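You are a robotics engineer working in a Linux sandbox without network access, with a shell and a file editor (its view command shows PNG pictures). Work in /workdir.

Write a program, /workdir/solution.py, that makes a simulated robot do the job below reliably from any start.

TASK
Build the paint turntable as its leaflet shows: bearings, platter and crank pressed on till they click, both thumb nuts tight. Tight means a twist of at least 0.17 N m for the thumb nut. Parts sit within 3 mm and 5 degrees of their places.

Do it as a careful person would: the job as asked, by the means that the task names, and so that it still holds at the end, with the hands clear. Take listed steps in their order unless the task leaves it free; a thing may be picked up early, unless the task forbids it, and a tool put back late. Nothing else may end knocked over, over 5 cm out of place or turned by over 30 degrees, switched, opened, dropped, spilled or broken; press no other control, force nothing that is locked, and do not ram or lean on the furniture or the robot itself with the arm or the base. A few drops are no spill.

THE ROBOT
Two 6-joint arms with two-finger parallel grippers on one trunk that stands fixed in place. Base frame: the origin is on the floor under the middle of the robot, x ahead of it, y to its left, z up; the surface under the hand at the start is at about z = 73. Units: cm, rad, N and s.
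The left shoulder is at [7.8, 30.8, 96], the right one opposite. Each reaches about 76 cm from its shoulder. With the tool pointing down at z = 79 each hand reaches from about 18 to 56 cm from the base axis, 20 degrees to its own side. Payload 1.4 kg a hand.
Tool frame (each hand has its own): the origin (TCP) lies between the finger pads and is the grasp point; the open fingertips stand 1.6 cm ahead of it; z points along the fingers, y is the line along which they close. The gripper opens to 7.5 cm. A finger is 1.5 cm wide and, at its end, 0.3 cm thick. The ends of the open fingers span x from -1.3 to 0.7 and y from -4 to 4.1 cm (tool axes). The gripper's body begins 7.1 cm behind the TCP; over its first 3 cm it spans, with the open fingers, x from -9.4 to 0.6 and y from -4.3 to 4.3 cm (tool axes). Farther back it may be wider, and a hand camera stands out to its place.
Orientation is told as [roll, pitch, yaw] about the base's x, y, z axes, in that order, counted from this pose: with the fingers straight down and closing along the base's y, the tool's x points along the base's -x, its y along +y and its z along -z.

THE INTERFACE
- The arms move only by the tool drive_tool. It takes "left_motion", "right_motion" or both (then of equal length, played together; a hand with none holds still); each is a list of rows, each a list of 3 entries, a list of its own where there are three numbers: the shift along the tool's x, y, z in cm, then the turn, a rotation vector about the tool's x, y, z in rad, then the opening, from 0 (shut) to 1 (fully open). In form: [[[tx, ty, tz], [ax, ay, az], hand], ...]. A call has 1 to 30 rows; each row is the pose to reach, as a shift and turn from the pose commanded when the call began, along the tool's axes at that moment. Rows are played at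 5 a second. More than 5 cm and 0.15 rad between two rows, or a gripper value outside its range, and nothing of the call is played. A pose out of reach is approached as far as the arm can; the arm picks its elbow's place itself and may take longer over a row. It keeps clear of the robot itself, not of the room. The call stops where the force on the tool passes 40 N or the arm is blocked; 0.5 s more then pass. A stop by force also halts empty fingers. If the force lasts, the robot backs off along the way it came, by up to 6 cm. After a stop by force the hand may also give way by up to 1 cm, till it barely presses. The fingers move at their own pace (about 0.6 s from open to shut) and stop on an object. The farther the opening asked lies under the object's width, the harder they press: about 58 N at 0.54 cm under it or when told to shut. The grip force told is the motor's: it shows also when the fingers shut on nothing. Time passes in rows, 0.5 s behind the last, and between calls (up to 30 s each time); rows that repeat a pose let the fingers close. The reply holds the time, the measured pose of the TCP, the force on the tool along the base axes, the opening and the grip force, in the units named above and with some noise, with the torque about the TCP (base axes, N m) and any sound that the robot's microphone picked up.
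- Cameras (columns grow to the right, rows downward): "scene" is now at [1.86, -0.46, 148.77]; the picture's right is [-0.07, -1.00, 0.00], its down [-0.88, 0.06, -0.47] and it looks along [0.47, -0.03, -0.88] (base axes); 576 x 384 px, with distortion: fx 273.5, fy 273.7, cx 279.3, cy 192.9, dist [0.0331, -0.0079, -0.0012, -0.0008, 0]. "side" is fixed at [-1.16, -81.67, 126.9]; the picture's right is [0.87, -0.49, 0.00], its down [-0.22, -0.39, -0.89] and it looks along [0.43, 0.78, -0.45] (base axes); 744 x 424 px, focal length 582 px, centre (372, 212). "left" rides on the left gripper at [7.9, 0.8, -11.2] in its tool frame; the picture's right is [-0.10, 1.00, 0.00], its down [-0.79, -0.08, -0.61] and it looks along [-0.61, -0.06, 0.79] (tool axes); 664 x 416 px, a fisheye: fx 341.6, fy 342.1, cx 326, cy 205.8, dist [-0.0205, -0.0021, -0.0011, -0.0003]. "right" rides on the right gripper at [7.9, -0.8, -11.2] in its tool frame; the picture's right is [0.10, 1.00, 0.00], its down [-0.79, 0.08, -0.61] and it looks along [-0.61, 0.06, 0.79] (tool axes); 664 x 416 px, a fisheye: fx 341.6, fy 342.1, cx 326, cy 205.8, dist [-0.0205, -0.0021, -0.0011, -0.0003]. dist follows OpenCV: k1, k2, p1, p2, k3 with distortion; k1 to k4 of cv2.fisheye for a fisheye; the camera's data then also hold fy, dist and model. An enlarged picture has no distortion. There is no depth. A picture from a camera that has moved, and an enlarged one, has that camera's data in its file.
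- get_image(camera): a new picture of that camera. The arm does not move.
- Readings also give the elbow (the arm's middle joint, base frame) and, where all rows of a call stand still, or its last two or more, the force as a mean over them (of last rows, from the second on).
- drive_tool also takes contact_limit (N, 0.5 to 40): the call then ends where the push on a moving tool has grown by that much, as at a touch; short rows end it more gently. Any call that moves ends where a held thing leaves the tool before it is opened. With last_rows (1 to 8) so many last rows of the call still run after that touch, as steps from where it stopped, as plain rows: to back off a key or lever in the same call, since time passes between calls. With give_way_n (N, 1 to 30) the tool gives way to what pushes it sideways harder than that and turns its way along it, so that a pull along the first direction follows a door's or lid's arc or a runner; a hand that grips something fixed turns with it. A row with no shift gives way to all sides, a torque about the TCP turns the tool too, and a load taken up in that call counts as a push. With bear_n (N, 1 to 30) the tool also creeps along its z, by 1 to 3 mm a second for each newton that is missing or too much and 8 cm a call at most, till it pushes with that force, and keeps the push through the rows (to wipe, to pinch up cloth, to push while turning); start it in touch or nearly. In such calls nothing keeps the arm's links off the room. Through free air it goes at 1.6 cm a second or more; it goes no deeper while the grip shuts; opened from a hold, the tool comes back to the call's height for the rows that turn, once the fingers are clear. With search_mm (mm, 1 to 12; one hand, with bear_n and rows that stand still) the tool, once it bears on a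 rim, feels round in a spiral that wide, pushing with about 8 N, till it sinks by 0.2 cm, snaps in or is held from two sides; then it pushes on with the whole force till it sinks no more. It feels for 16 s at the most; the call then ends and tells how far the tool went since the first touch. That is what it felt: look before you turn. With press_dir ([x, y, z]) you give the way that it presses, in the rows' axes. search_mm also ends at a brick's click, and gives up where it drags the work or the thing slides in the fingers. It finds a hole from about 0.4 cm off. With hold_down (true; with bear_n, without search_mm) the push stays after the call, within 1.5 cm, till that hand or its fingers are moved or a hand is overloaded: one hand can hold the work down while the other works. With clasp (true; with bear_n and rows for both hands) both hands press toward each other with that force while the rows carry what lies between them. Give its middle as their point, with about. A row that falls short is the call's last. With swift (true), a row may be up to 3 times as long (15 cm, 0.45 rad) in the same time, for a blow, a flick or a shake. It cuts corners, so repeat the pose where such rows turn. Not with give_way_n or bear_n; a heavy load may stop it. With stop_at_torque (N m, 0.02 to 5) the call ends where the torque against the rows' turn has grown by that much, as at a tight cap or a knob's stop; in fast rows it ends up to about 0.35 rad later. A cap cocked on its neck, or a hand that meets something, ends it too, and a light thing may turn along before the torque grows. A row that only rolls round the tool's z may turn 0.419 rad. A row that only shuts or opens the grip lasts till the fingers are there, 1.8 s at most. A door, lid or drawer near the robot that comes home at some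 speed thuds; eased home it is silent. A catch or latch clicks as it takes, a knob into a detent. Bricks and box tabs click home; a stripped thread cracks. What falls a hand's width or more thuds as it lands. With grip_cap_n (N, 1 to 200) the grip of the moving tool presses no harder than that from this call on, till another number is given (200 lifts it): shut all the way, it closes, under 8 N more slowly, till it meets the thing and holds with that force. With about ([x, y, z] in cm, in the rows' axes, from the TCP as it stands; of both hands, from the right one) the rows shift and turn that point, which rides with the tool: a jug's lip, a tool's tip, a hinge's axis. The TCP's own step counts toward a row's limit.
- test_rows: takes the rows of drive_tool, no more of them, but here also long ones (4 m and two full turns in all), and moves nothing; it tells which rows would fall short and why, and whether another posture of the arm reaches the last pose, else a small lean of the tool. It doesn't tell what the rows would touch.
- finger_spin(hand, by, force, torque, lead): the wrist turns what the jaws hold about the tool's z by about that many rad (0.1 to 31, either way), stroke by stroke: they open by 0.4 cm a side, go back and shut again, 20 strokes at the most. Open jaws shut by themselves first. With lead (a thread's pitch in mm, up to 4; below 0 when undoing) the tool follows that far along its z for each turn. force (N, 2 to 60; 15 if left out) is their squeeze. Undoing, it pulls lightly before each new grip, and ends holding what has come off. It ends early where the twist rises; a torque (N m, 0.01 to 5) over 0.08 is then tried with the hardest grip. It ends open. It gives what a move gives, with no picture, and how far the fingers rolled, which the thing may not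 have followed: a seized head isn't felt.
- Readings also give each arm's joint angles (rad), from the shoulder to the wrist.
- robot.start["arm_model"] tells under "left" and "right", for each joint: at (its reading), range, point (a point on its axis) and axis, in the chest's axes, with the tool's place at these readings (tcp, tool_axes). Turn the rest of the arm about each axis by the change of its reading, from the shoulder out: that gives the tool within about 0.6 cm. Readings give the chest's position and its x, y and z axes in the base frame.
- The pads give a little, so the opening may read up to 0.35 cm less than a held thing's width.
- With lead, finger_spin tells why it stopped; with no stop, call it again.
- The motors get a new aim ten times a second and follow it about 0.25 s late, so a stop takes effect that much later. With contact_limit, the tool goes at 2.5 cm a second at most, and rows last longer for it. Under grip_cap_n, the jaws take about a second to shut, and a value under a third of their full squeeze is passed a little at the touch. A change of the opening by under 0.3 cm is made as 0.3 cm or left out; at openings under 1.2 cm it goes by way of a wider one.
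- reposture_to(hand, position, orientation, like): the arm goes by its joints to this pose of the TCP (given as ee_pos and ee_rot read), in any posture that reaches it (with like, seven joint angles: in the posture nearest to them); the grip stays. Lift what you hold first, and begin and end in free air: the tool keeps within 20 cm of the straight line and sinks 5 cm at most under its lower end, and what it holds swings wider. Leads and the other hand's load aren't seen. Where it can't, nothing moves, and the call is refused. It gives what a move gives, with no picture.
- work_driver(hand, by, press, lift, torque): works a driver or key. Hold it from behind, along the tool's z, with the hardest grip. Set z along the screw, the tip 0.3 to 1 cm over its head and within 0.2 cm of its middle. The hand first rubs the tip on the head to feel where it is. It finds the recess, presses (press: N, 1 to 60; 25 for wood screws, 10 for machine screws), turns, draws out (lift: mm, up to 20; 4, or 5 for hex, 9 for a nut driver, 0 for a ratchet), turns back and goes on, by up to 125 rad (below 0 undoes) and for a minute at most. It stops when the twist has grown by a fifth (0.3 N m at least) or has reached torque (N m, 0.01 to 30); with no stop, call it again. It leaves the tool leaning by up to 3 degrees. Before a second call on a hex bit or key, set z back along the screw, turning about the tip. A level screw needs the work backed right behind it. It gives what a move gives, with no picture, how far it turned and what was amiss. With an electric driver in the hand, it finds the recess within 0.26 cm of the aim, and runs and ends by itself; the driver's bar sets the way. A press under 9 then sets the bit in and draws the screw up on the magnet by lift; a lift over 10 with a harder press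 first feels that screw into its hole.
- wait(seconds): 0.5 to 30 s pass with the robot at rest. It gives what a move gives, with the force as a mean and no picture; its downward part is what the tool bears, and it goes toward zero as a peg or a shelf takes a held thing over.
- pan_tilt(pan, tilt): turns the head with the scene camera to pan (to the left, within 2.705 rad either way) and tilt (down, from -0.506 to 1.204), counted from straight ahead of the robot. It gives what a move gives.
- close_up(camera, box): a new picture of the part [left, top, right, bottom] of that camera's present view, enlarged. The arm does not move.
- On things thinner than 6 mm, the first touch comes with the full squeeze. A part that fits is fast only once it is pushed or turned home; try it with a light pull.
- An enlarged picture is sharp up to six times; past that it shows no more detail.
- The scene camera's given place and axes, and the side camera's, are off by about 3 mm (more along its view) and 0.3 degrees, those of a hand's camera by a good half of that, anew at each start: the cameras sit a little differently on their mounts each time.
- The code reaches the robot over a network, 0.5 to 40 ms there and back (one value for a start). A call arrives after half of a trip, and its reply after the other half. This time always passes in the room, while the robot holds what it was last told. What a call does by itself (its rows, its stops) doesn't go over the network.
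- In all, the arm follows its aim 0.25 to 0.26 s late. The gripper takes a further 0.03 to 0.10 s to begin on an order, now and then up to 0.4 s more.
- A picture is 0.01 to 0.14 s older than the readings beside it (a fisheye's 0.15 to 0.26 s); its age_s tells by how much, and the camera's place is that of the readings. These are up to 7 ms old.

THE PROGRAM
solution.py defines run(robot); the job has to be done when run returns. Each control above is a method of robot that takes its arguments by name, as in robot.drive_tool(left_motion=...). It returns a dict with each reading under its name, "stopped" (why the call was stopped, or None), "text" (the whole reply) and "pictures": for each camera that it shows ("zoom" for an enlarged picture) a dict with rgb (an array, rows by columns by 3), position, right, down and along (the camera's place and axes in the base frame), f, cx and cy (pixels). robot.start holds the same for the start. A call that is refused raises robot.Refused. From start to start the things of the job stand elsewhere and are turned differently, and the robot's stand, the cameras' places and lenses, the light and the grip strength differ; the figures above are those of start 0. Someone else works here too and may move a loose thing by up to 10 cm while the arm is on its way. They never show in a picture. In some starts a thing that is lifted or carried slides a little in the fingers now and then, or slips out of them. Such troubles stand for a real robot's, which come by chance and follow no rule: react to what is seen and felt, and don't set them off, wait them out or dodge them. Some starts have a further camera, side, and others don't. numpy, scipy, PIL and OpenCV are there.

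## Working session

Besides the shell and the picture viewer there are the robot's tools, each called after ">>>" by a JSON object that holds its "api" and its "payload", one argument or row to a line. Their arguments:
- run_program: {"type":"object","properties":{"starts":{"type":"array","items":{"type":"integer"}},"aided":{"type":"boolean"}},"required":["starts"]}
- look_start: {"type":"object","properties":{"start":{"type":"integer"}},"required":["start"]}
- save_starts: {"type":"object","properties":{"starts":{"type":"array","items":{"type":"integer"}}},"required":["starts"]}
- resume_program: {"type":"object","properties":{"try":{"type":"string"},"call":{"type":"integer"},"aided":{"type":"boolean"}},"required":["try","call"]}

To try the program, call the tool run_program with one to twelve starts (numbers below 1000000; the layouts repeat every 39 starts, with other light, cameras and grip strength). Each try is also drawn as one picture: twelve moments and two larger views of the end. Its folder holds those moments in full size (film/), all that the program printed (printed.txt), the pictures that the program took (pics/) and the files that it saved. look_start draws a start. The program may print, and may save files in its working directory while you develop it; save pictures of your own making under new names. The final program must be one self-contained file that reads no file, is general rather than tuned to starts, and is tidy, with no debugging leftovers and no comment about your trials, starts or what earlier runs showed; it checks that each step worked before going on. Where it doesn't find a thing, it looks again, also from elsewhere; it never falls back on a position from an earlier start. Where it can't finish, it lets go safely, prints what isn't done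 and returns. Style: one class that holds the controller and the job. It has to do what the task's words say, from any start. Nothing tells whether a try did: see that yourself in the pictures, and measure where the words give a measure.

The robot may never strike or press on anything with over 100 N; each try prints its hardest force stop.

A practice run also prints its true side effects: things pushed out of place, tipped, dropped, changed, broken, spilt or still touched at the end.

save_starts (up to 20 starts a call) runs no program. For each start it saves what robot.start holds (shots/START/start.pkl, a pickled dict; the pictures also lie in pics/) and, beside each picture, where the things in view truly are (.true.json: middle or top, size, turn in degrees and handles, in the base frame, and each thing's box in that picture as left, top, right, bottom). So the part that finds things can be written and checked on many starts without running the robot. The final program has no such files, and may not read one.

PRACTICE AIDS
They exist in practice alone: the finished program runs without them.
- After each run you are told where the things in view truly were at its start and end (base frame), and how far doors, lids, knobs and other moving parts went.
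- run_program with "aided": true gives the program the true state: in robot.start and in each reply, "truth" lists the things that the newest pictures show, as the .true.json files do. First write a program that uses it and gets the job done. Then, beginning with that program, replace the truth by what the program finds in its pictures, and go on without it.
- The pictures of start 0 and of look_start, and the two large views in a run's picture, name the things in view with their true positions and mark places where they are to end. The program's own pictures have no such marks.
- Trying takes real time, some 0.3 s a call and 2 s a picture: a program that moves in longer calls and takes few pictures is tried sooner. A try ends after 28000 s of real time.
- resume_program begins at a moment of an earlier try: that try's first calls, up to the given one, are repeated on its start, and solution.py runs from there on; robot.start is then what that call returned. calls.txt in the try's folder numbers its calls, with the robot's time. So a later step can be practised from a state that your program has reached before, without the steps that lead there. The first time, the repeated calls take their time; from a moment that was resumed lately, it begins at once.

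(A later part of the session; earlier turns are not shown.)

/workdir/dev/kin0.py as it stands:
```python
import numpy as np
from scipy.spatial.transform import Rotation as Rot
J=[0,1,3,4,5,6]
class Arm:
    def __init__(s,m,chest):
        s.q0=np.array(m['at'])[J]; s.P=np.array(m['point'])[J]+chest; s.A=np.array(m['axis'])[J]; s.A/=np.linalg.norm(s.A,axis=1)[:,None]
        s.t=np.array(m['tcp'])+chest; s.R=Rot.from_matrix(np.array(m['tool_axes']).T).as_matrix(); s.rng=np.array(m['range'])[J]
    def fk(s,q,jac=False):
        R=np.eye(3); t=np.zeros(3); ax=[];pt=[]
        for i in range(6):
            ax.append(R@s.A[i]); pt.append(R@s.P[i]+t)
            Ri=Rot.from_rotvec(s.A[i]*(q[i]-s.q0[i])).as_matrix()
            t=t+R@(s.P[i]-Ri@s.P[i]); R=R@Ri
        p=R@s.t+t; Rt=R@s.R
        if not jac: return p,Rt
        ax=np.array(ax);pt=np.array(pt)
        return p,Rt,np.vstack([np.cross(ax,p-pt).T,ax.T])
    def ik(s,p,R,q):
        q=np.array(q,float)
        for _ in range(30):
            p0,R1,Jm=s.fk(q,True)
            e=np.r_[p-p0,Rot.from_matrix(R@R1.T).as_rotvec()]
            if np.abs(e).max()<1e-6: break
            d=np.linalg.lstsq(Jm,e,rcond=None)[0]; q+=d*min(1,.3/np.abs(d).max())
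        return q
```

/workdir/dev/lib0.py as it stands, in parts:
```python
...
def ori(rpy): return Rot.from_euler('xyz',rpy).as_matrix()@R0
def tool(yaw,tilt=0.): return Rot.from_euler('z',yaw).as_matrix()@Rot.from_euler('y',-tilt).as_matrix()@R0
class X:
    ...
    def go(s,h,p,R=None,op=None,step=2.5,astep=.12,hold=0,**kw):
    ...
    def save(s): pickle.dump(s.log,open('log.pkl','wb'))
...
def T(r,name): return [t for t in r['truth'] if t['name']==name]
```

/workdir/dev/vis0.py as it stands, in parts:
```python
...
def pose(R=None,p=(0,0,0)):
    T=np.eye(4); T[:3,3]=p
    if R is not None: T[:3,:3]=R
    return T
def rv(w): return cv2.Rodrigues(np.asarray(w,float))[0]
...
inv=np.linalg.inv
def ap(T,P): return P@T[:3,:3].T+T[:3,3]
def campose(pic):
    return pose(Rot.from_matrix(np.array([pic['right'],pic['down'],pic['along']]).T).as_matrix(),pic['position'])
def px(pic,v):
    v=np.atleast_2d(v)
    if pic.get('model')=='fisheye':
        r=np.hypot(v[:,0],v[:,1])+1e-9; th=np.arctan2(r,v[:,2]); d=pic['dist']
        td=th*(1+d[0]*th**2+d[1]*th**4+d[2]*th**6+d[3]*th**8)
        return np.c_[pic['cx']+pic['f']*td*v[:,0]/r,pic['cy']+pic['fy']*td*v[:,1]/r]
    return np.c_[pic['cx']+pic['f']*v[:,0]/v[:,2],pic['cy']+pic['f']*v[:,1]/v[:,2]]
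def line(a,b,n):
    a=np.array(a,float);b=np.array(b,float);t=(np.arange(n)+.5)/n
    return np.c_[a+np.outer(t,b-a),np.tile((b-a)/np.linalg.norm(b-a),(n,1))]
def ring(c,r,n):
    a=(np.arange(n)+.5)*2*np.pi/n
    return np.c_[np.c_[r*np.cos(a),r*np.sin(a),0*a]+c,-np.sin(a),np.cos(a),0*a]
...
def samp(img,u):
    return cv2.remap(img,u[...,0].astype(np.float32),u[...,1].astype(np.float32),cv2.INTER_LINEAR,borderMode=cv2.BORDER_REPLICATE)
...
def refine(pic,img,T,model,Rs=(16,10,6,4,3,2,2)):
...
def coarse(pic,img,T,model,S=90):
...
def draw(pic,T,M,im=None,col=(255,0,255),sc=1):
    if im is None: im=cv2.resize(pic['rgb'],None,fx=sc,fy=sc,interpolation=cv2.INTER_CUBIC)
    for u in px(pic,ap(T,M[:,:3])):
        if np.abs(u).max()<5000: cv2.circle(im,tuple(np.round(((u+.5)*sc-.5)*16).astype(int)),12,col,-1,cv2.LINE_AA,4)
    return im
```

```bash
cd /workdir
cat > dev/c4.py <<'EOF'
import sys; sys.path.insert(0,'dev')
import pickle
from vis0 import *; from lib0 import ori; from kin0 import Arm,J
np.set_printoptions(precision=3,suppress=True,linewidth=200)
for run in sys.argv[1:]:
  st,TB,out=pickle.load(open(f'dev/{run}.pkl','rb'))
  for h in('right','left'):
    arm=Arm(st['arm_model'][h],np.array(st['chest position']))
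    E=[];Tq=[]
    for l in [l for l in out if l['cam']==h]:
        p,R,Jm=arm.fk(l['q'],True); Jm[:3]/=100
        Tq.append(Jm.T@np.r_[l['read'][h+'_wrist_force'],l['read'][h+'_wrist_torque']]); E.append(l['qc']-l['q'])
    E=np.array(E);Tq=np.array(Tq)
    f=np.array([np.polyfit(E[:,i],Tq[:,i],1) for i in range(6)])
    print(run,h,'k',f[:,0],'b',f[:,1],'res',(Tq-E*f[:,0]-f[:,1]).std(0))
EOF
python3 dev/c4.py 006_start12 006_start31
cat > dev/e4.py <<'EOF'
def run(robot):
    x=X(robot); st=robot.start; h='right'
    x.open={h:1,'left':1}
    arm=Arm(st['arm_model'][h],np.array(st['chest position']))
    x.cmd[h]=arm.fk(arm.q0)
    import io,contextlib
    rec=[]
    def rows(qs,tag,**kw):
        p0,Rc=x.cmd[h]; rr=[]
        for q in qs:
            p,R=arm.fk(q); rr.append([(Rc.T@(p-p0)).tolist(),Rot.from_matrix(Rc.T@R).as_rotvec().tolist(),1])
        x.last=robot.drive_tool(right_motion=rr,**kw); x.cmd[h]=(p,R)
        rec.append((tag,np.array(q),{k:v for k,v in x.last.items() if k.startswith(h) or k in('clock','stopped')}))
    x.go(h,[42,-14,86],tool(.4,.15),hold=3)
    q0=arm.ik(*x.cmd[h],arm.q0); q=q0.copy()
    d=np.radians([.5,1.5,1.2,.8,.8,.8])
    for k in range(20): rows([q0+d*.1*(k+1)],'up')
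    for k in range(4): rows([q0+d*2]*3,'hold')
    for k in range(36): rows([q0+d*(2-.1*(k+1))],'down')
    rng=np.random.default_rng(0)
    for k in range(10):
        q=q0+rng.uniform(-1,1,6)*.03
        rows([q],'jump')
        n=16
        rows([q+d*(-1)**i*2.0*(1-(i+1)/n) for i in range(n)],'dither')
    for k in range(10):
        q=q0+rng.uniform(-1,1,6)*.03
        rows([q],'jump')
        n=12
        rows([q+d*(-1)**(i//2)*1.5*(1-(i//2+1)/n) for i in range(2*n)],'dither2')
    for k in range(12):
        q1=q0+rng.uniform(-1,1,6)*.04
        rows([q+(q1-q)*(i+1)/6 for i in range(6)],'ramp'); q=q1
        rows([q],'hold')
    pickle.dump((st['arm_model'],st['chest position'],rec),open('rec.pkl','wb'))
EOF
cat dev/lib0.py dev/kin0.py dev/e4.py > solution.py
```

```text
006_start12 right k [ -27.635   29.878 -126.918   70.463   -0.282   -7.903] b [ 0.135  0.204 -0.135  0.467 -0.036  0.017] res [0.212 0.246 0.527 1.086 0.137 0.133]
006_start12 left k [ -35.553   37.577 -140.079  104.227    0.384   -5.932] b [-0.037  0.508  0.407  0.211 -0.005  0.062] res [0.276 0.408 1.012 1.46  0.12  0.185]
006_start31 right k [ -52.733   42.352 -142.633  107.619   -0.775   -6.992] b [ 0.077  0.393  0.556  0.66  -0.005  0.059] res [0.261 0.606 0.923 1.573 0.112 0.144]
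006_start31 left k [ -42.681   42.299 -117.259  118.31    -4.818  -14.189] b [-0.031  0.675  0.3    0.695  0.013 -0.041] res [0.34  0.742 1.337 1.229 0.136 0.227]
```

>>> {"api": "run_program", "payload": {
  "starts": [12,31]
}}

```text
start 12: the program crashed; ended at 49 s after 63 calls; force stops 0; side effects: none; picture: runs/007_start12/film.png
truly, at the start (base frame, cm): turntable base middle [36.6, -10.3, 75.8], turned -84.0 degrees; blue gear middle [52.0, -9.0, 76.0], turned -90.0 degrees; yellow gear middle [47.4, -27.5, 74.7], turned -9.0 degrees; green gear middle [37.5, -27.9, 75.3], turned 158.0 degrees; spacer sleeve middle [51.9, 18.3, 74.0], turned 34.0 degrees; spacer sleeve middle [59.4, 4.9, 74.0], turned -28.0 degrees; clear cover middle [26.9, -8.5, 74.6], turned -89.0 degrees; ball bearing middle [33.9, 11.6, 73.4], turned 151.0 degrees; ball bearing middle [21.7, 7.3, 73.4], turned -113.0 degrees; ball bearing middle [21.2, -2.5, 73.4], turned -124.0 degrees; thumb nut middle [28.0, 10.8, 73.7], turned 15.0 degrees; thumb nut middle [43.5, -17.4, 73.7], turned 87.0 degrees; white platter middle [46.8, 10.8, 74.0], turned 134.0 degrees; red crank middle [46.1, 2.3, 73.9], turned -174.0 degrees; blue pipe middle [31.5, -38.5, 78.1], turned 90.0 degrees; white pipe middle [36.5, -38.5, 78.1], turned 90.0 degrees
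truly, at the end (base frame, cm): turntable base middle [36.6, -10.3, 75.8], turned -84.0 degrees; blue gear middle [52.0, -9.0, 76.0], turned -90.0 degrees; yellow gear middle [47.4, -27.5, 74.7], turned -9.0 degrees; green gear middle [37.5, -27.9, 75.3], turned 158.0 degrees; spacer sleeve middle [51.9, 18.3, 74.0], turned 34.0 degrees; spacer sleeve middle [59.4, 4.9, 74.0], turned -28.0 degrees; clear cover middle [26.9, -8.5, 74.6], turned -89.0 degrees; ball bearing middle [33.9, 11.6, 73.4], turned 151.0 degrees; ball bearing middle [21.7, 7.3, 73.4], turned -113.0 degrees; ball bearing middle [21.2, -2.5, 73.4], turned -124.0 degrees; thumb nut middle [28.0, 10.8, 73.7], turned 15.0 degrees; thumb nut middle [43.5, -17.4, 73.7], turned 87.0 degrees; white platter middle [46.8, 10.8, 74.0], turned 134.0 degrees; red crank middle [46.1, 2.3, 73.9], turned -174.0 degrees; red pipe middle [41.5, -38.5, 78.1], turned 90.0 degrees; orange pipe middle [46.5, -38.5, 78.1], turned 90.0 degrees
go right [ 42 -14  86] err [-0.66 -0.33  0.19] [ 0.28  1.11 -1.11] F [-6.1, -3.1, 0.0] None t 2.4 [] 1.2
Traceback (most recent call last):
  File "solution.py", line 96, in run
    rows([q+d*(-1)**i*2.0*(1-(i+1)/n) for i in range(n)],'dither')
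    ~~~~^^^^^^^^^^^^^^^^^^^^^^^^^^^^^^^^^^^^^^^^^^^^^^^^^^^^^^^^^^
  File "solution.py", line 83, in rows
    x.last=robot.drive_tool(right_motion=rr,**kw); x.cmd[h]=(p,R)
           ~~~~~~~~~~~~~~~~^^^^^^^^^^^^^^^^^^^^^^
Refused: row 2 steps farther than a row can; nothing moved

start 31: the program crashed; ended at 48 s after 63 calls; force stops 0; side effects: none; picture: runs/007_start31/film.png
truly, at the start (base frame, cm): turntable base middle [48.5, -4.3, 75.8], turned -90.0 degrees; blue gear middle [63.7, -28.6, 75.3], turned -76.0 degrees; yellow gear middle [58.0, -20.7, 74.7], turned 98.0 degrees; green gear middle [43.3, -21.8, 75.3], turned 71.0 degrees; spacer sleeve middle [49.4, 15.2, 74.0], turned -123.0 degrees; spacer sleeve middle [31.0, 10.1, 74.0], turned 71.0 degrees; clear cover middle [37.0, -4.3, 74.6], turned -90.0 degrees; ball bearing middle [35.8, 11.9, 73.4], turned -44.0 degrees; ball bearing middle [54.6, 0.9, 73.4], turned -165.0 degrees; ball bearing middle [41.6, 15.9, 73.4], turned 136.0 degrees; thumb nut middle [52.2, 10.6, 73.7], turned -104.0 degrees; thumb nut middle [56.5, -6.6, 73.7], turned -94.0 degrees; white platter middle [60.2, 16.8, 74.0], turned 172.0 degrees; red crank middle [42.8, -2.4, 73.9], turned 106.0 degrees; blue pipe middle [41.5, -33.5, 78.1], turned 90.0 degrees; white pipe middle [46.5, -33.5, 78.1], turned 90.0 degrees
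truly, at the end (base frame, cm): turntable base middle [48.5, -4.3, 75.8], turned -90.0 degrees; blue gear middle [63.7, -28.6, 75.3], turned -76.0 degrees; yellow gear middle [58.0, -20.7, 74.7], turned 98.0 degrees; green gear middle [43.3, -21.8, 75.3], turned 71.0 degrees; spacer sleeve middle [49.4, 15.2, 74.0], turned -123.0 degrees; spacer sleeve middle [31.0, 10.1, 74.0], turned 71.0 degrees; clear cover middle [37.0, -4.3, 74.6], turned -90.0 degrees; ball bearing middle [35.8, 11.9, 73.4], turned -44.0 degrees; ball bearing middle [54.6, 0.9, 73.4], turned -165.0 degrees; ball bearing middle [41.6, 15.9, 73.4], turned 136.0 degrees; thumb nut middle [52.2, 10.6, 73.7], turned -104.0 degrees; thumb nut middle [56.5, -6.6, 73.7], turned -94.0 degrees; white platter middle [60.2, 16.8, 74.0], turned 172.0 degrees; red crank middle [42.8, -2.4, 73.9], turned 106.0 degrees; blue pipe middle [41.5, -33.5, 78.1], turned 90.0 degrees; white pipe middle [46.5, -33.5, 78.1], turned 90.0 degrees
go right [ 42 -14  86] err [-0.36 -0.06  0.47] [ 0.43  0.74 -0.82] F [-4.7, -2.8, 0.1] None t 2.2 [] 1.2
Traceback (most recent call last):
  File "solution.py", line 96, in run
    rows([q+d*(-1)**i*2.0*(1-(i+1)/n) for i in range(n)],'dither')
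    ~~~~^^^^^^^^^^^^^^^^^^^^^^^^^^^^^^^^^^^^^^^^^^^^^^^^^^^^^^^^^^
  File "solution.py", line 83, in rows
    x.last=robot.drive_tool(right_motion=rr,**kw); x.cmd[h]=(p,R)
           ~~~~~~~~~~~~~~~~^^^^^^^^^^^^^^^^^^^^^^
Refused: row 2 steps farther than a row can; nothing moved
```

```bash
cd /workdir && sed -i 's/d=np.radians(\[.5,1.5,1.2,.8,.8,.8\])/d=np.radians([.5,1.5,-1.2,.8,.8,.8])/' dev/e4.py && cat dev/lib0.py dev/kin0.py dev/e4.py > solution.py
```

```text
(no output)
```

>>> {"api": "run_program", "payload": {
  "starts": [12]
}}

```text
start 12: the program ran to its end; ended at 183 s after 125 calls; force stops 0; side effects: none; picture: runs/008_start12/film.png
truly, at the start (base frame, cm): turntable base middle [36.6, -10.3, 75.8], turned -84.0 degrees; blue gear middle [52.0, -9.0, 76.0], turned -90.0 degrees; yellow gear middle [47.4, -27.5, 74.7], turned -9.0 degrees; green gear middle [37.5, -27.9, 75.3], turned 158.0 degrees; spacer sleeve middle [51.9, 18.3, 74.0], turned 34.0 degrees; spacer sleeve middle [59.4, 4.9, 74.0], turned -28.0 degrees; clear cover middle [26.9, -8.5, 74.6], turned -89.0 degrees; ball bearing middle [33.9, 11.6, 73.4], turned 151.0 degrees; ball bearing middle [21.7, 7.3, 73.4], turned -113.0 degrees; ball bearing middle [21.2, -2.5, 73.4], turned -124.0 degrees; thumb nut middle [28.0, 10.8, 73.7], turned 15.0 degrees; thumb nut middle [43.5, -17.4, 73.7], turned 87.0 degrees; white platter middle [46.8, 10.8, 74.0], turned 134.0 degrees; red crank middle [46.1, 2.3, 73.9], turned -174.0 degrees; blue pipe middle [31.5, -38.5, 78.1], turned 90.0 degrees; white pipe middle [36.5, -38.5, 78.1], turned 90.0 degrees
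truly, at the end (base frame, cm): turntable base middle [36.6, -10.3, 75.8], turned -84.0 degrees; blue gear middle [52.0, -9.0, 76.0], turned -90.0 degrees; yellow gear middle [47.4, -27.5, 74.7], turned -9.0 degrees; green gear middle [37.5, -27.9, 75.3], turned 158.0 degrees; spacer sleeve middle [51.9, 18.3, 74.0], turned 34.0 degrees; spacer sleeve middle [59.4, 4.9, 74.0], turned -28.0 degrees; clear cover middle [26.9, -8.5, 74.6], turned -89.0 degrees; ball bearing middle [33.9, 11.6, 73.4], turned 151.0 degrees; ball bearing middle [21.7, 7.3, 73.4], turned -113.0 degrees; ball bearing middle [21.2, -2.5, 73.4], turned -124.0 degrees; thumb nut middle [28.0, 10.8, 73.7], turned 15.0 degrees; thumb nut middle [43.5, -17.4, 73.7], turned 87.0 degrees; white platter middle [46.8, 10.8, 74.0], turned 134.0 degrees; red crank middle [46.1, 2.3, 73.9], turned -174.0 degrees; red pipe middle [41.5, -38.5, 78.1], turned 90.0 degrees; orange pipe middle [46.5, -38.5, 78.1], turned 90.0 degrees
go right [ 42 -14  86] err [-0.66 -0.33  0.19] [ 0.28  1.11 -1.11] F [-6.1, -3.1, 0.0] None t 2.4 [] 1.2
```

```bash
cd /workdir && cat > dev/c5.py <<'EOF'
import sys; sys.path.insert(0,'dev')
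import pickle,glob
from vis0 import *; from lib0 import ori; from kin0 import Arm,J
np.set_printoptions(precision=2,suppress=True,linewidth=200)
am,ch,rec=pickle.load(open(sorted(glob.glob('runs/*/rec.pkl'))[-1],'rb'))
arm=Arm(am['right'],np.array(ch)); q0=None
E=[];F=[];JJ=[]
for i,(tag,qc,r) in enumerate(rec):
    q=arm.ik(np.array(r['right_ee_pos']),ori(r['right_ee_rot']),qc)
    if q0 is None: q0=qc
    E.append(qc-q); F.append(np.r_[r['right_wrist_force'],r['right_wrist_torque']]); Jm=arm.fk(q,True)[2]; Jm[:3]/=100; JJ.append(Jm)
    if tag=='jump' or (i<60 and i%2): continue
    print(tag.ljust(7),np.degrees(q-q0),'e',np.degrees(qc-q),np.array(r['right_ee_pos'])-arm.fk(qc)[0])
E=np.array(E);F=np.array(F)
A=np.linalg.lstsq(np.c_[E,np.ones(len(E))],F,rcond=None)[0]
print(A.T); print((F-np.c_[E,np.ones(len(E))]@A).std(0))
print(JJ[0].T@A[:6].T)
print(np.linalg.pinv(JJ[0][:3].T))
EOF
python3 dev/c5.py
```

```text
up      [-0.42 -1.03  0.9   0.69 -0.68  0.63] e [ 0.42  1.03 -0.9  -0.69  0.68 -0.63] [-0.55 -0.29  0.32]
up      [-0.41 -1.    0.89  0.55 -0.68  0.64] e [ 0.51  1.3  -1.13 -0.39  0.84 -0.48] [-0.5 -0.3  0.4]
up      [-0.05 -0.18 -0.    0.69 -0.4   0.6 ] e [ 0.25  0.78 -0.48 -0.37  0.72 -0.28] [-0.29 -0.06  0.32]
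up      [-0.02 -0.24  0.09  0.55 -0.27  0.69] e [ 0.32  1.14 -0.81 -0.07  0.75 -0.21] [-0.27 -0.1   0.42]
up      [ 0.04 -0.17  0.17  0.47  0.14  0.75] e [ 0.36  1.37 -1.13  0.17  0.5  -0.11] [-0.25 -0.22  0.44]
up      [ 0.21  0.4  -0.05  0.53  0.31  0.81] e [ 0.29  1.1  -1.15  0.27  0.49 -0.01] [-0.28 -0.19  0.25]
up      [ 0.21  0.62 -0.21  0.47  0.31  0.81] e [ 0.39  1.18 -1.23  0.49  0.65  0.15] [-0.21 -0.19  0.27]
up      [ 0.19  1.13 -1.05  0.86  0.36  0.79] e [ 0.51  0.97 -0.63  0.26  0.76  0.33] [ 0.   -0.17  0.38]
up      [ 0.38  1.12 -1.02  0.78  0.41  0.75] e [ 0.42  1.28 -0.9   0.5   0.87  0.53] [-0.02 -0.1   0.47]
up      [ 0.64  1.79 -1.43  0.99  0.93  0.84] e [ 0.26  0.91 -0.73  0.45  0.51  0.6 ] [-0.02 -0.09  0.29]
hold    [ 0.69  1.79 -1.42  1.06  1.19  1.12] e [ 0.26  1.06 -0.86  0.46  0.33  0.4 ] [-0.04 -0.14  0.34]
hold    [ 0.7   1.75 -1.36  0.92  1.13  1.07] e [ 0.25  1.1  -0.92  0.6   0.39  0.45] [-0.02 -0.11  0.34]
down    [ 0.71  1.75 -1.39  0.95  1.13  1.08] e [ 0.19  0.95 -0.77  0.49  0.31  0.36] [-0.02 -0.08  0.3 ]
down    [ 0.7   1.77 -1.49  1.03  1.13  1.07] e [ 0.1   0.63 -0.43  0.25  0.15  0.21] [-0.   -0.05  0.24]
down    [ 0.71  1.8  -1.53  1.05  1.13  1.07] e [-0.01  0.3  -0.15  0.07 -0.01  0.05] [0.   0.   0.14]
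down    [ 0.6   1.73 -1.46  0.97  1.    0.97] e [-0.    0.07  0.02 -0.01 -0.04 -0.01] [ 0.02 -0.    0.05]
down    [ 0.59  1.82 -1.62  1.16  1.    0.95] e [-0.09 -0.32  0.42 -0.36 -0.2  -0.15] [ 0.02  0.02 -0.04]
down    [ 0.49  1.74 -1.5   1.    1.    0.97] e [-0.09 -0.54  0.54 -0.36 -0.36 -0.33] [ 0.06  0.   -0.13]
down    [ 0.45  1.71 -1.47  1.    0.88  0.93] e [-0.15 -0.81  0.75 -0.52 -0.4  -0.45] [ 0.04  0.04 -0.22]
down    [ 0.42  1.72 -0.94  0.86  0.81  0.9 ] e [-0.22 -1.12  0.46 -0.54 -0.49 -0.58] [-0.18 -0.02 -0.54]
down    [ 0.37  1.7  -0.93  0.86  0.67  0.73] e [-0.27 -1.4   0.69 -0.7  -0.51 -0.57] [-0.18  0.   -0.62]
down    [ 0.37  1.68 -0.94  0.89  0.48  0.57] e [-0.37 -1.68  0.94 -0.89 -0.48 -0.57] [-0.2   0.08 -0.7 ]
down    [ 0.32  1.42 -0.79  0.64  0.41  0.4 ] e [-0.42 -1.72  1.03 -0.8  -0.57 -0.56] [-0.13  0.12 -0.7 ]
down    [ 0.24  1.37 -0.85  0.7   0.41  0.33] e [-0.44 -1.97  1.33 -1.02 -0.73 -0.65] [-0.09  0.12 -0.73]
down    [ 0.12  0.84 -0.29  0.27  0.2  -0.02] e [-0.42 -1.74  1.01 -0.75 -0.68 -0.46] [-0.1   0.09 -0.71]
down    [ 0.07  0.6   0.01  0.09 -0.03 -0.01] e [-0.47 -1.8   0.95 -0.73 -0.61 -0.63] [-0.16  0.14 -0.78]
down    [ 0.16  0.19  0.42 -0.08  0.14 -0.04] e [-0.66 -1.69  0.78 -0.72 -0.94 -0.76] [-0.24  0.15 -0.77]
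down    [-0.11  0.08  0.37 -0.16 -0.23 -0.25] e [-0.49 -1.88  1.07 -0.8  -0.73 -0.71] [-0.13  0.14 -0.78]
down    [-0.13 -0.72  1.27 -0.66 -0.31 -0.44] e [-0.57 -1.38  0.41 -0.46 -0.81 -0.68] [-0.27  0.11 -0.72]
down    [-0.33 -0.96  1.44 -0.72 -0.55 -0.53] e [-0.47 -1.44  0.48 -0.56 -0.73 -0.75] [-0.26  0.07 -0.74]
dither  [ 0.32 -1.01 -1.48 -1.49  0.84  1.17] e [ 0.1   0.07  0.02 -0.26  0.16  0.17] [-0.06 -0.07  0.05]
dither  [ 0.3   0.94  0.55  1.37  1.03 -1.61] e [ 0.02 -0.3  -0.28  0.05 -0.03 -0.18] [-0.17 -0.09 -0.3 ]
dither  [ 1.14 -0.95  1.02 -1.07  1.27  0.02] e [ 0.04 -0.8  -0.11 -0.13 -0.1   0.04] [-0.2  -0.16 -0.57]
dither  [-0.58 -0.23 -1.74 -1.16  0.8   0.29] e [-0.16 -0.19  0.24 -0.22 -0.29  0.13] [ 0.    0.02 -0.02]
dither  [ 0.07 -0.17  1.68  1.67  0.71  0.39] e [ 0.27 -0.38  0.15 -0.1  -0.15  0.04] [ 0.07 -0.22 -0.18]
dither  [ 0.47 -0.12 -1.15  0.82  0.39 -0.42] e [ 0.13 -0.41  0.01 -0.14 -0.38 -0.32] [-0.04 -0.21 -0.26]
dither  [ 0.13  1.37  1.34 -0.13  0.35 -0.46] e [-0.23 -0.18  0.27 -0.44 -0.18 -0.23] [-0.11  0.08  0.  ]
dither  [ 0.37  0.23 -0.33  1.35 -0.62  0.34] e [-0.09 -0.94  0.08 -0.09 -0.39  0.01] [-0.12 -0.11 -0.58]
dither  [-1.32  1.09  1.07 -0.79  1.11 -1.33] e [-0.16 -0.1   0.04 -0.19  0.1  -0.26] [-0.13  0.12 -0.05]
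dither  [-0.84 -0.66  0.16  0.91 -0.78 -1.32] e [ 0.23 -0.7  -0.21  0.03 -0.23 -0.3 ] [-0.12 -0.27 -0.54]
dither2 [-0.46 -1.14 -0.88  0.   -0.76  0.41] e [ 0.08 -0.05 -0.4   0.19 -0.01  0.1 ] [-0.11 -0.12 -0.2 ]
dither2 [-0.95  1.37 -0.42 -1.28  0.44  1.41] e [-0.13 -0.    0.07 -0.16 -0.08 -0.02] [-0.05  0.06  0.03]
dither2 [-0.2   1.57  0.31 -0.36  0.5   1.6 ] e [-0.06 -0.16 -0.19  0.02 -0.16  0.02] [-0.11 -0.06 -0.18]
dither2 [ 1.42 -0.21  1.26 -0.18  0.14  0.81] e [ 0.07 -0.08 -0.26  0.09 -0.12  0.09] [-0.07 -0.13 -0.15]
dither2 [-0.26  0.71  0.99  1.36 -1.26  0.74] e [-0.08 -0.06 -0.14  0.04 -0.14 -0.03] [-0.07 -0.02 -0.09]
dither2 [ 1.49  1.61 -1.13  1.1   1.68  1.45] e [-0.07 -0.15 -0.42  0.07 -0.11  0.04] [-0.21 -0.09 -0.26]
dither2 [-1.22  1.76  1.84  1.1  -0.1  -0.9 ] e [-0.03 -0.29 -0.38 -0.07 -0.04 -0.1 ] [-0.29 -0.1  -0.32]
dither2 [ 1.03  1.65 -0.61  0.16 -0.21  1.33] e [-0.04 -0.35 -0.07 -0.11 -0.07  0.07] [-0.14 -0.06 -0.25]
dither2 [-1.61  0.71  1.13 -1.85  0.64 -1.79] e [-0.02 -0.07 -0.61  0.15  0.04  0.05] [-0.29 -0.09 -0.29]
dither2 [ 0.76 -0.13  1.8  -1.61  1.25 -1.54] e [ 0.07  0.03 -0.2   0.04 -0.15 -0.03] [-0.05 -0.12 -0.06]
ramp    [-0.49 -0.05  1.68 -0.42 -0.58 -1.59] e [-0.28 -0.42  0.58  0.62 -0.6   0.32] [ 0.48  0.19 -0.06]
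hold    [-0.48 -0.08  1.73 -0.38 -0.7  -1.58] e [-0.29 -0.39  0.53  0.58 -0.49  0.32] [ 0.43  0.21 -0.06]
ramp    [ 1.17 -0.24 -0.79 -0.29 -0.42 -0.52] e [ 0.56 -1.17 -0.81 -0.76  0.74  0.69] [-0.76 -0.62 -1.14]
hold    [ 1.17 -0.28 -0.79 -0.36 -0.42 -0.51] e [ 0.56 -1.12 -0.81 -0.69  0.73  0.68] [-0.73 -0.6  -1.11]
ramp    [ 1.09 -0.12 -0.83 -0.35  0.52 -0.03] e [ 0.28  0.25 -0.02 -0.13  0.86  0.53] [-0.03 -0.    0.16]
hold    [ 1.11 -0.11 -0.82 -0.37  0.62 -0.13] e [ 0.26  0.24 -0.03 -0.11  0.76  0.63] [-0.02 -0.02  0.15]
ramp    [ 1.59 -0.07 -0.45 -0.17  1.12 -0.9 ] e [ 0.46 -0.68  0.81  0.52  0.4  -0.81] [ 0.56  0.11 -0.13]
hold    [ 1.59 -0.19 -0.25 -0.19  1.1  -1.01] e [ 0.47 -0.56  0.61  0.54  0.42 -0.69] [ 0.49  0.07 -0.13]
ramp    [ 0.02  0.33 -0.76  0.61  0.29  0.89] e [-0.49  1.4  -1.22  0.78 -0.75  0.54] [-0.13  0.03  0.41]
hold    [ 0.02  0.65 -1.08  1.02  0.18  1.06] e [-0.49  1.08 -0.89  0.38 -0.65  0.37] [-0.19  0.05  0.34]
ramp    [-1.84  0.47 -1.29  1.15 -0.34  0.93] e [-0.46 -1.24 -0.53 -0.53 -0.77 -0.08] [-0.7  -0.18 -1.04]
hold    [-1.89  0.49 -1.31  1.16 -0.47  0.88] e [-0.41 -1.26 -0.5  -0.54 -0.65 -0.03] [-0.69 -0.18 -1.04]
ramp    [ 1.37 -0.49  1.33 -1.24 -0.41  0.36] e [ 0.61 -1.37  0.46 -0.86 -0.22 -0.76] [-0.12 -0.53 -0.7 ]
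hold    [ 1.41 -0.61  1.54 -1.61 -0.43  0.17] e [ 0.58 -1.25  0.26 -0.48 -0.2  -0.57] [-0.07 -0.49 -0.71]
ramp    [ 0.27  0.91  1.76 -1.31 -0.5   0.87] e [-0.37  1.12 -0.38  0.35 -0.63  0.71] [0.13 0.08 0.56]
hold    [ 0.3   0.9   1.83 -1.2  -0.49  1.01] e [-0.4   1.13 -0.45  0.25 -0.64  0.57] [0.04 0.07 0.54]
ramp    [ 1.3   0.81  0.53  1.47 -0.48 -0.72] e [ 0.4  -0.91 -1.12  0.72 -0.44 -0.81] [-0.3  -0.51 -1.04]
hold    [ 1.3   0.78  0.56  1.47 -0.49 -0.78] e [ 0.4  -0.88 -1.15  0.71 -0.44 -0.75] [-0.31 -0.52 -1.03]
ramp    [1.33 0.94 0.51 1.67 0.99 0.33] e [0.36 0.34 0.38 0.35 0.88 0.73] [0.4  0.15 0.33]
hold    [1.34 0.95 0.51 1.68 1.11 0.4 ] e [0.35 0.33 0.38 0.35 0.76 0.66] [0.41 0.13 0.33]
ramp    [ 1.32 -0.2   0.07  1.12  1.13 -0.76] e [ 0.28 -1.1  -1.59 -0.42 -0.22 -0.84] [-1.04 -0.71 -1.38]
hold    [ 1.32 -0.25  0.06  1.05  1.11 -0.88] e [ 0.29 -1.06 -1.59 -0.35 -0.21 -0.73] [-1.   -0.7  -1.35]
ramp    [-0.04  0.18  0.29  0.67 -0.55 -0.47] e [-0.49  1.55  0.11 -0.39 -0.93  0.51] [0.16 0.09 1.04]
hold    [-0.02  0.36  0.15  0.69 -0.59 -0.33] e [-0.51  1.37  0.25 -0.41 -0.89  0.37] [0.18 0.14 0.98]
[[ 109.4  -126.18  189.42  -12.37  -31.09  -16.89   -0.29]
 [ -42.29  -70.97   93.22   -1.28   -5.75   -3.98   -0.06]
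 [  18.31   63.39   75.79  -25.64  -10.8    -6.18   -0.13]
 [  -1.76   -0.     -0.37    2.71    4.56   -1.09    0.  ]
 [  -0.29    0.24   -0.88   -4.2     2.15   -0.59   -0.  ]
 [  -1.83   -0.09   -0.24    0.97    1.41    4.53    0.01]]
[1.51 0.87 0.61 0.03 0.03 0.03]
[[-34.05  -5.39   2.99   2.47   4.27   5.77]
 [-14.41  -9.08 -49.06   5.65   7.12   3.83]
 [-30.62  32.07 -85.97   4.76  12.55   6.81]
 [-19.71  36.03 -51.32  -2.32   7.55   3.99]
 [ 15.67   2.14  -1.03  -1.5   -6.36   0.09]
 [ -1.93  -0.69   0.88  -0.75  -0.44  -4.54]]
[[-0.86  0.92 -1.57 -2.04  0.37 -0.09]
 [ 1.98  0.41 -0.69 -0.91 -0.84  0.23]
 [-0.01 -2.53 -0.24  1.33 -0.01 -0.  ]]
```

```bash
cd /workdir && cat > dev/e5.py <<'EOF'
def run(robot):
    x=X(robot); st=robot.start; h='right'
    x.open={h:1,'left':1}
    arm=Arm(st['arm_model'][h],np.array(st['chest position']))
    x.cmd[h]=arm.fk(arm.q0)
    B=T(st,'turntable base')[0]; c=np.array(B['centre'])
    rec=[]
    def rows(qs,**kw):
        p0,Rc=x.cmd[h]; rr=[]
        for q in qs:
            p,R=arm.fk(q); rr.append([(Rc.T@(p-p0)).tolist(),Rot.from_matrix(Rc.T@R).as_rotvec().tolist(),1])
        x.last=robot.drive_tool(right_motion=rr,**kw); x.cmd[h]=(p,R)
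    def note(tag,q):
        pic=robot.close_up(camera=h,box=[126,0,526,300])['pictures']['zoom']
        rec.append((tag,np.array(q),{k:v for k,v in x.last.items() if k.startswith(h) or k in('clock','stopped')},pic))
    P=np.array([c[0]-1,c[1],82.]); R=tool(0.1,.17)
    x.go(h,P+[0,0,4],R);x.go(h,P,R,hold=3)
    q0=arm.ik(P,R,arm.q0)
    d=np.radians([.5,1.5,-1.2,.8,.8,.8])
    rng=np.random.default_rng(0)
    side=np.radians([1,0,0,0,1.5,1.5])
    def path(p,up,n): return [arm.ik(p+[0,0,up*(1-(i+1)/n)],R,q0) for i in range(n)]
    for k in range(10):
        p=P+rng.uniform(-.3,.3,3); q=arm.ik(p,R,q0); top=arm.ik(p+[0,0,2.5],R,q0)
        rows([top-side,top-side,top,top]+path(p,2.5,4)+[q]); note('rehearse_fast',q)
    for k in range(10):
        p=P+rng.uniform(-.3,.3,3); q=arm.ik(p,R,q0); top=arm.ik(p+[0,0,2.5],R,q0)
        rows([top-side,top-side]+[a-side*max(0,1-(i+1)/6) for i,a in enumerate(path(p,2.5,12))]+[q]); note('rehearse_slow',q)
    for k in range(10):
        p=P+rng.uniform(-.3,.3,3); q=arm.ik(p,R,q0); n=12
        rows([q+d*(-1)**(i//2)*1.4*(1-(i//2+1)/n) for i in range(2*n)]); note('dither2',q)
    for k in range(10):
        p=P+rng.uniform(-.3,.3,3); q=arm.ik(p,R,q0); n=28
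        rows([q+d*(-1)**i*1.9*min(1,1.3-1.3*(i+1)/n) for i in range(n)]); note('dither1',q)
    for k in range(10):
        p=P+rng.uniform(-.3,.3,3); q=arm.ik(p,R,q0); n=12
        rows([q+d*(-1)**i*1.5*min(1,3-3*(i+1)/n) for i in range(n)]); note('dither1s',q)
    q=q0.copy()
    for k in range(24):
        q=q+np.radians([.12,0,0,0,0,0])*(1 if k<10 else -1)
        rows([q]); note('j1',q)
    pickle.dump((st,rec),open('rec.pkl','wb'))
EOF
cat dev/lib0.py dev/kin0.py dev/e5.py > solution.py
cat > dev/c6.py <<'EOF'
import sys; sys.path.insert(0,'dev')
import pickle,glob
from vis0 import *; from lib0 import ori,T as TT; from kin0 import Arm,J
from PIL import Image
np.set_printoptions(precision=2,suppress=True,linewidth=200)
L,W=11.25,3.0
rect=np.vstack([line([-L,-W,0],[L,-W,0],50),line([L,-W,0],[L,W,0],20),line([L,W,0],[-L,W,0],50),line([-L,W,0],[-L,-W,0],20)])
for f in sys.argv[1:]:
    st,rec=pickle.load(open(f,'rb')); h='right'
    arm=Arm(st['arm_model'][h],np.array(st['chest position']))
    B=TT(st,'turntable base')[0]; TB=pose(rv([0,0,np.radians(B['yaw'])]),B['centre'][:2]+[74.5])
    X=inv(pose(ori(st[h+'_ee_rot']),st[h+'_ee_pos']))@campose(st['pictures'][h])
    D=None; res={}
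    for tag,qc,r,pic in rec:
        img=pic['rgb'].astype(np.float32); C=campose(pic)
        dark=cv2.dilate((img.max(2)<70).astype(np.uint8),np.ones((9,9),np.uint8)).astype(np.float32)
        def model(T): return rect[samp(dark,px(pic,ap(T,rect[:,:3]))[None])[0]<.1]
        T=coarse(pic,img,inv(C)@TB,lambda T:rect) if D is None else inv(C)@D
        T,rr,g,M=refine(pic,cv2.GaussianBlur(img,(0,0),.8),T,model,Rs=(30,20,16,10,6,4,3,2,2) if D is None else (10,6,4,3,2,2))
        if D is None: Image.fromarray(draw(pic,T,M)).save('pics/m.png')
        D=C@T; E=TB@inv(T)@inv(X); pc,Rc=arm.fk(qc)
        res.setdefault(tag,[]).append(np.r_[E[:3,3]-pc,(C@inv(X))[:3,3]-pc,E[:3,3]-(C@inv(X))[:3,3],np.mean(np.abs(rr)<.6),pc])
    for t,v in res.items():
        v=np.array(v)
        if t=='j1': print(np.c_[v[:,-2]-v[0,-2],v[:,-2]-v[0,-2]+v[:,4],v[:,-2]-v[0,-2]+v[:,1]-v[0,7]].T)
        else: print(t.ljust(14),'true-cmd mean',v[:,:3].mean(0),'sd',v[1:,:3].std(0),'read-cmd sd',v[1:,3:6].std(0),'true-read',v[:,6:9].mean(0),v[:,6:9].std(0),'inl %.2f'%v[:,9].min())
EOF
```

```text
(no output)
```

>>> {"api": "run_program", "payload": {
  "starts": [12,24],
  "aided": true
}}

```text
start 12: the program ran to its end; ended at 226 s after 150 calls; force stops 0; side effects: none; picture: runs/009_start12/film.png
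truly, at the start (base frame, cm): turntable base middle [36.6, -10.3, 75.8], turned -84.0 degrees; blue gear middle [52.0, -9.0, 76.0], turned -90.0 degrees; yellow gear middle [47.4, -27.5, 74.7], turned -9.0 degrees; green gear middle [37.5, -27.9, 75.3], turned 158.0 degrees; spacer sleeve middle [51.9, 18.3, 74.0], turned 34.0 degrees; spacer sleeve middle [59.4, 4.9, 74.0], turned -28.0 degrees; clear cover middle [26.9, -8.5, 74.6], turned -89.0 degrees; ball bearing middle [33.9, 11.6, 73.4], turned 151.0 degrees; ball bearing middle [21.7, 7.3, 73.4], turned -113.0 degrees; ball bearing middle [21.2, -2.5, 73.4], turned -124.0 degrees; thumb nut middle [28.0, 10.8, 73.7], turned 15.0 degrees; thumb nut middle [43.5, -17.4, 73.7], turned 87.0 degrees; white platter middle [46.8, 10.8, 74.0], turned 134.0 degrees; red crank middle [46.1, 2.3, 73.9], turned -174.0 degrees; blue pipe middle [31.5, -38.5, 78.1], turned 90.0 degrees; white pipe middle [36.5, -38.5, 78.1], turned 90.0 degrees
truly, at the end (base frame, cm): turntable base middle [36.6, -10.3, 75.8], turned -84.0 degrees; blue gear middle [52.0, -9.0, 76.0], turned -90.0 degrees; yellow gear middle [47.4, -27.5, 74.7], turned -9.0 degrees; green gear middle [37.5, -27.9, 75.3], turned 158.0 degrees; spacer sleeve middle [51.9, 18.3, 74.0], turned 34.0 degrees; spacer sleeve middle [59.4, 4.9, 74.0], turned -28.0 degrees; clear cover middle [26.9, -8.5, 74.6], turned -89.0 degrees; ball bearing middle [33.9, 11.6, 73.4], turned 151.0 degrees; ball bearing middle [21.7, 7.3, 73.4], turned -113.0 degrees; ball bearing middle [21.2, -2.5, 73.4], turned -124.0 degrees; thumb nut middle [28.0, 10.8, 73.7], turned 15.0 degrees; thumb nut middle [43.5, -17.4, 73.7], turned 87.0 degrees; white platter middle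 [46.8, 10.8, 74.0], turned 134.0 degrees; red crank middle [46.1, 2.3, 73.9], turned -174.0 degrees; white pipe middle [36.5, -38.5, 78.1], turned 90.0 degrees; blue pipe middle [31.5, -38.5, 78.1], turned 90.0 degrees
go right [ 35.6 -10.3  86. ] err [-0.24 -0.13  0.76] [0.72 0.71 0.82] F [-0.1, 0.7, 1.3] None t 1.8 [] 1.0
go right [ 35.6 -10.3  82. ] err [0.3  0.16 0.69] [ 0.83 -0.38  0.2 ] F [1.3, -0.6, 3.4] None t 3.3 [] 0.8

start 24: the program ran to its end; ended at 229 s after 150 calls; force stops 0; side effects: none; picture: runs/009_start24/film.png
truly, at the start (base frame, cm): turntable base middle [48.5, -14.3, 75.8], turned -90.0 degrees; blue gear middle [62.0, -14.0, 76.0], turned -90.0 degrees; yellow gear middle [57.8, -23.2, 74.7], turned -66.0 degrees; green gear middle [65.4, -30.1, 75.3], turned 6.0 degrees; spacer sleeve middle [33.7, 6.5, 74.0], turned -148.0 degrees; spacer sleeve middle [67.6, -10.5, 74.0], turned 42.0 degrees; clear cover middle [37.0, -14.3, 74.6], turned -90.0 degrees; ball bearing middle [56.1, -8.0, 73.4], turned 14.0 degrees; ball bearing middle [68.0, -5.8, 73.4], turned -58.0 degrees; ball bearing middle [55.1, -16.5, 73.4], turned -69.0 degrees; thumb nut middle [32.9, -33.1, 73.7], turned -86.0 degrees; thumb nut middle [42.1, -20.5, 73.7], turned 32.0 degrees; white platter middle [51.0, 5.0, 74.0], turned 70.0 degrees; red crank middle [47.3, -32.2, 73.9], turned -109.0 degrees; blue pipe middle [41.5, -43.5, 78.1], turned 90.0 degrees; white pipe middle [46.5, -43.5, 78.1], turned 90.0 degrees
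truly, at the end (base frame, cm): turntable base middle [48.5, -14.3, 75.8], turned -90.0 degrees; blue gear middle [62.0, -14.0, 76.0], turned -90.0 degrees; yellow gear middle [57.8, -23.2, 74.7], turned -66.0 degrees; green gear middle [65.4, -30.1, 75.3], turned 6.0 degrees; spacer sleeve middle [33.7, 6.5, 74.0], turned -148.0 degrees; spacer sleeve middle [67.6, -10.5, 74.0], turned 42.0 degrees; clear cover middle [37.0, -14.3, 74.6], turned -90.0 degrees; ball bearing middle [56.1, -8.0, 73.4], turned 14.0 degrees; ball bearing middle [68.0, -5.8, 73.4], turned -58.0 degrees; ball bearing middle [55.1, -16.5, 73.4], turned -69.0 degrees; thumb nut middle [32.9, -33.1, 73.7], turned -86.0 degrees; thumb nut middle [42.1, -20.5, 73.7], turned 32.0 degrees; white platter middle [51.0, 5.0, 74.0], turned 70.0 degrees; red crank middle [47.3, -32.2, 73.9], turned -109.0 degrees; white pipe middle [46.5, -43.5, 78.1], turned 90.0 degrees; red pipe middle [51.5, -43.5, 78.1], turned 90.0 degrees
go right [ 47.5 -14.3  86. ] err [-0.84  0.26  0.19] [ 0.28  1.18 -0.39] F [-7.6, -2.7, -1.0] None t 2.8 [] 1.5
go right [ 47.5 -14.3  82. ] err [0.16 0.59 0.91] [ 0.84 -0.49 -0.26] F [0.6, 0.6, 1.3] None t 4.3 [] 0.8
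```

```bash
cd /workdir && python3 dev/c6.py runs/009*/rec.pkl
```

```text
rehearse_fast  true-cmd mean [ 0.03 -0.97  0.9 ] sd [0.06 0.09 0.06] read-cmd sd [0.05 0.06 0.06] true-read [-0.24 -1.18  0.04] [0.03 0.04 0.01] inl 0.97
rehearse_slow  true-cmd mean [ 0.1  -0.96  0.84] sd [0.07 0.09 0.09] read-cmd sd [0.06 0.07 0.09] true-read [-0.2  -1.16  0.02] [0.02 0.03 0.01] inl 0.98
dither2        true-cmd mean [-0.37 -1.16 -0.16] sd [0.07 0.07 0.08] read-cmd sd [0.07 0.04 0.07] true-read [-0.23 -1.09 -0.02] [0.02 0.04 0.01] inl 0.98
dither1        true-cmd mean [-0.38 -1.23 -0.27] sd [0.08 0.11 0.13] read-cmd sd [0.07 0.05 0.12] true-read [-0.23 -1.12 -0.03] [0.03 0.06 0.02] inl 0.98
dither1s       true-cmd mean [-0.38 -1.16 -0.17] sd [0.16 0.12 0.16] read-cmd sd [0.11 0.06 0.15] true-read [-0.24 -1.08 -0.02] [0.05 0.07 0.02] inl 0.97
[[ 0.    0.06  0.12  0.19  0.25  0.31  0.37  0.43  0.49  0.55  0.49  0.43  0.37  0.31  0.25  0.19  0.12  0.06  0.   -0.06 -0.12 -0.19 -0.25 -0.31]
 [ 0.    0.05  0.04  0.08  0.1   0.12  0.12  0.23  0.23  0.24  0.25  0.24  0.21  0.22  0.21  0.17  0.15  0.08  0.04  0.03  0.01 -0.01 -0.07 -0.24]
 [ 0.    0.01 -0.    0.    0.01 -0.01 -0.01  0.1   0.13  0.14  0.13  0.14  0.15  0.14  0.14  0.14  0.14  0.14  0.13  0.14  0.13  0.14  0.11 -0.06]]
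rehearse_fast  true-cmd mean [ 0.34 -0.42  0.48] sd [0.11 0.08 0.35] read-cmd sd [0.11 0.07 0.33] true-read [ 0.16 -0.44 -0.27] [0.03 0.02 0.05] inl 0.99
rehearse_slow  true-cmd mean [ 0.5  -0.39  0.69] sd [0.08 0.1  0.25] read-cmd sd [0.08 0.08 0.24] true-read [ 0.21 -0.43 -0.29] [0.03 0.02 0.02] inl 0.99
dither2        true-cmd mean [ 0.02 -0.33 -0.59] sd [0.04 0.08 0.08] read-cmd sd [0.05 0.03 0.07] true-read [ 0.21 -0.34 -0.35] [0.01 0.06 0.02] inl 1.00
dither1        true-cmd mean [-0.02 -0.43 -0.67] sd [0.1  0.14 0.23] read-cmd sd [0.1  0.09 0.22] true-read [ 0.21 -0.35 -0.36] [0.02 0.07 0.01] inl 0.99
dither1s       true-cmd mean [ 0.01 -0.32 -0.52] sd [0.14 0.14 0.2 ] read-cmd sd [0.11 0.05 0.17] true-read [ 0.2  -0.32 -0.35] [0.03 0.09 0.03] inl 1.00
[[ 0.    0.09  0.17  0.26  0.35  0.43  0.52  0.61  0.69  0.78  0.69  0.61  0.52  0.43  0.35  0.26  0.17  0.09  0.   -0.09 -0.17 -0.26 -0.35 -0.43]
 [ 0.04  0.04  0.1   0.1   0.12  0.13  0.15  0.28  0.32  0.35  0.35  0.34  0.32  0.31  0.29  0.21  0.13  0.1   0.09  0.09  0.01 -0.01 -0.12 -0.26]
 [ 0.04  0.05  0.05  0.04  0.05  0.05  0.06  0.13  0.2   0.23  0.27  0.24  0.26  0.25  0.26  0.25  0.28  0.24  0.24  0.27  0.25  0.15  0.14  0.01]]
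```

```bash
cd /workdir
cat > dev/c7.py <<'EOF'
import sys; sys.path.insert(0,'dev')
import pickle
from vis0 import *
from PIL import Image
import warnings; warnings.simplefilter('ignore')
V=[]
for run in('006_start12','006_start31'):
    st,TB,out=pickle.load(open(f'dev/{run}.pkl','rb'))
    V+=[l for l in out if l['inl']>.96 and l['cam']!='scene']
print(len(V))
S=60
def ortho(P):
    acc=[]
    for l in V:
        u=px(l['pic'],ap(l['T'],P.reshape(-1,3))).reshape(*P.shape[:2],2)
        im=samp(l['pic']['rgb'],u).astype(np.float32); g=cv2.GaussianBlur(im,(0,0),1.5)
        acc.append(np.hypot(cv2.Sobel(g,-1,1,0),cv2.Sobel(g,-1,0,1)).mean(2).astype(np.float16))
    return np.median(np.array(acc),0).astype(np.float32)
xs=np.arange(-12,12,1/S); ys=np.arange(-3.5,3.5,1/S)
X,Y=np.meshgrid(xs,ys); a=ortho(np.dstack([X,Y,0*X]))
zs=np.arange(4.5,-2,-1/S); X2,Z=np.meshgrid(xs,zs); b=ortho(np.dstack([X2,0*X2,Z]))
c=ortho(np.dstack([X2,0*X2-3,Z])[240:])
im=np.clip(np.vstack([a,b,c])*5,0,255).astype(np.uint8); im=np.dstack([im]*3).copy()
for x in range(-12,12): cv2.putText(im,str(x),((x+12)*S,12),0,.4,(255,255,0)); cv2.line(im,((x+12)*S,0),((x+12)*S,8),(255,0,0))
for z in np.arange(-1.5,4.6,.5): y=int(len(ys)+(4.5-z)*S); cv2.line(im,(0,y),(8,y),(255,0,0)); cv2.putText(im,str(z),(10,y+4),0,.4,(255,255,0))
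Image.fromarray(im).save('pics/m.png')
for x0 in(-3.7,1.0,4.4):
    best=[]
    for cx in np.arange(x0-.6,x0+.6,.01):
        for r in np.arange(1.2,1.6,.01):
            R=ring([cx,0,0],r,60); best.append((samp(a,((R[:,:2]+[12,3.5])*S)[None]).mean(),cx,r))
    print(max(best))
print('edges',[round(ys[np.argmax(a[:,200:1200].mean(1)*(ys*s>2.5))],3) for s in(1,-1)],[round(xs[np.argmax(a[60:360].mean(0)*(xs*s>10.5))],3) for s in(1,-1)])
print('thick',zs[240:][np.argmax(c[:,100:400].mean(1)*(zs[240:]<-1))])
EOF
python3 dev/c7.py
```

```text
81
(np.float32(57.25629), np.float64(-4.2700000000000005), np.float64(1.4200000000000002))
(np.float32(51.01715), np.float64(0.4), np.float64(1.4200000000000002))
(np.float32(51.2855), np.float64(3.8299999999999996), np.float64(1.4200000000000002))
edges [np.float64(3.0), np.float64(-3.0)] [np.float64(11.25), np.float64(-11.25)]
thick -1.3833333333333124
```

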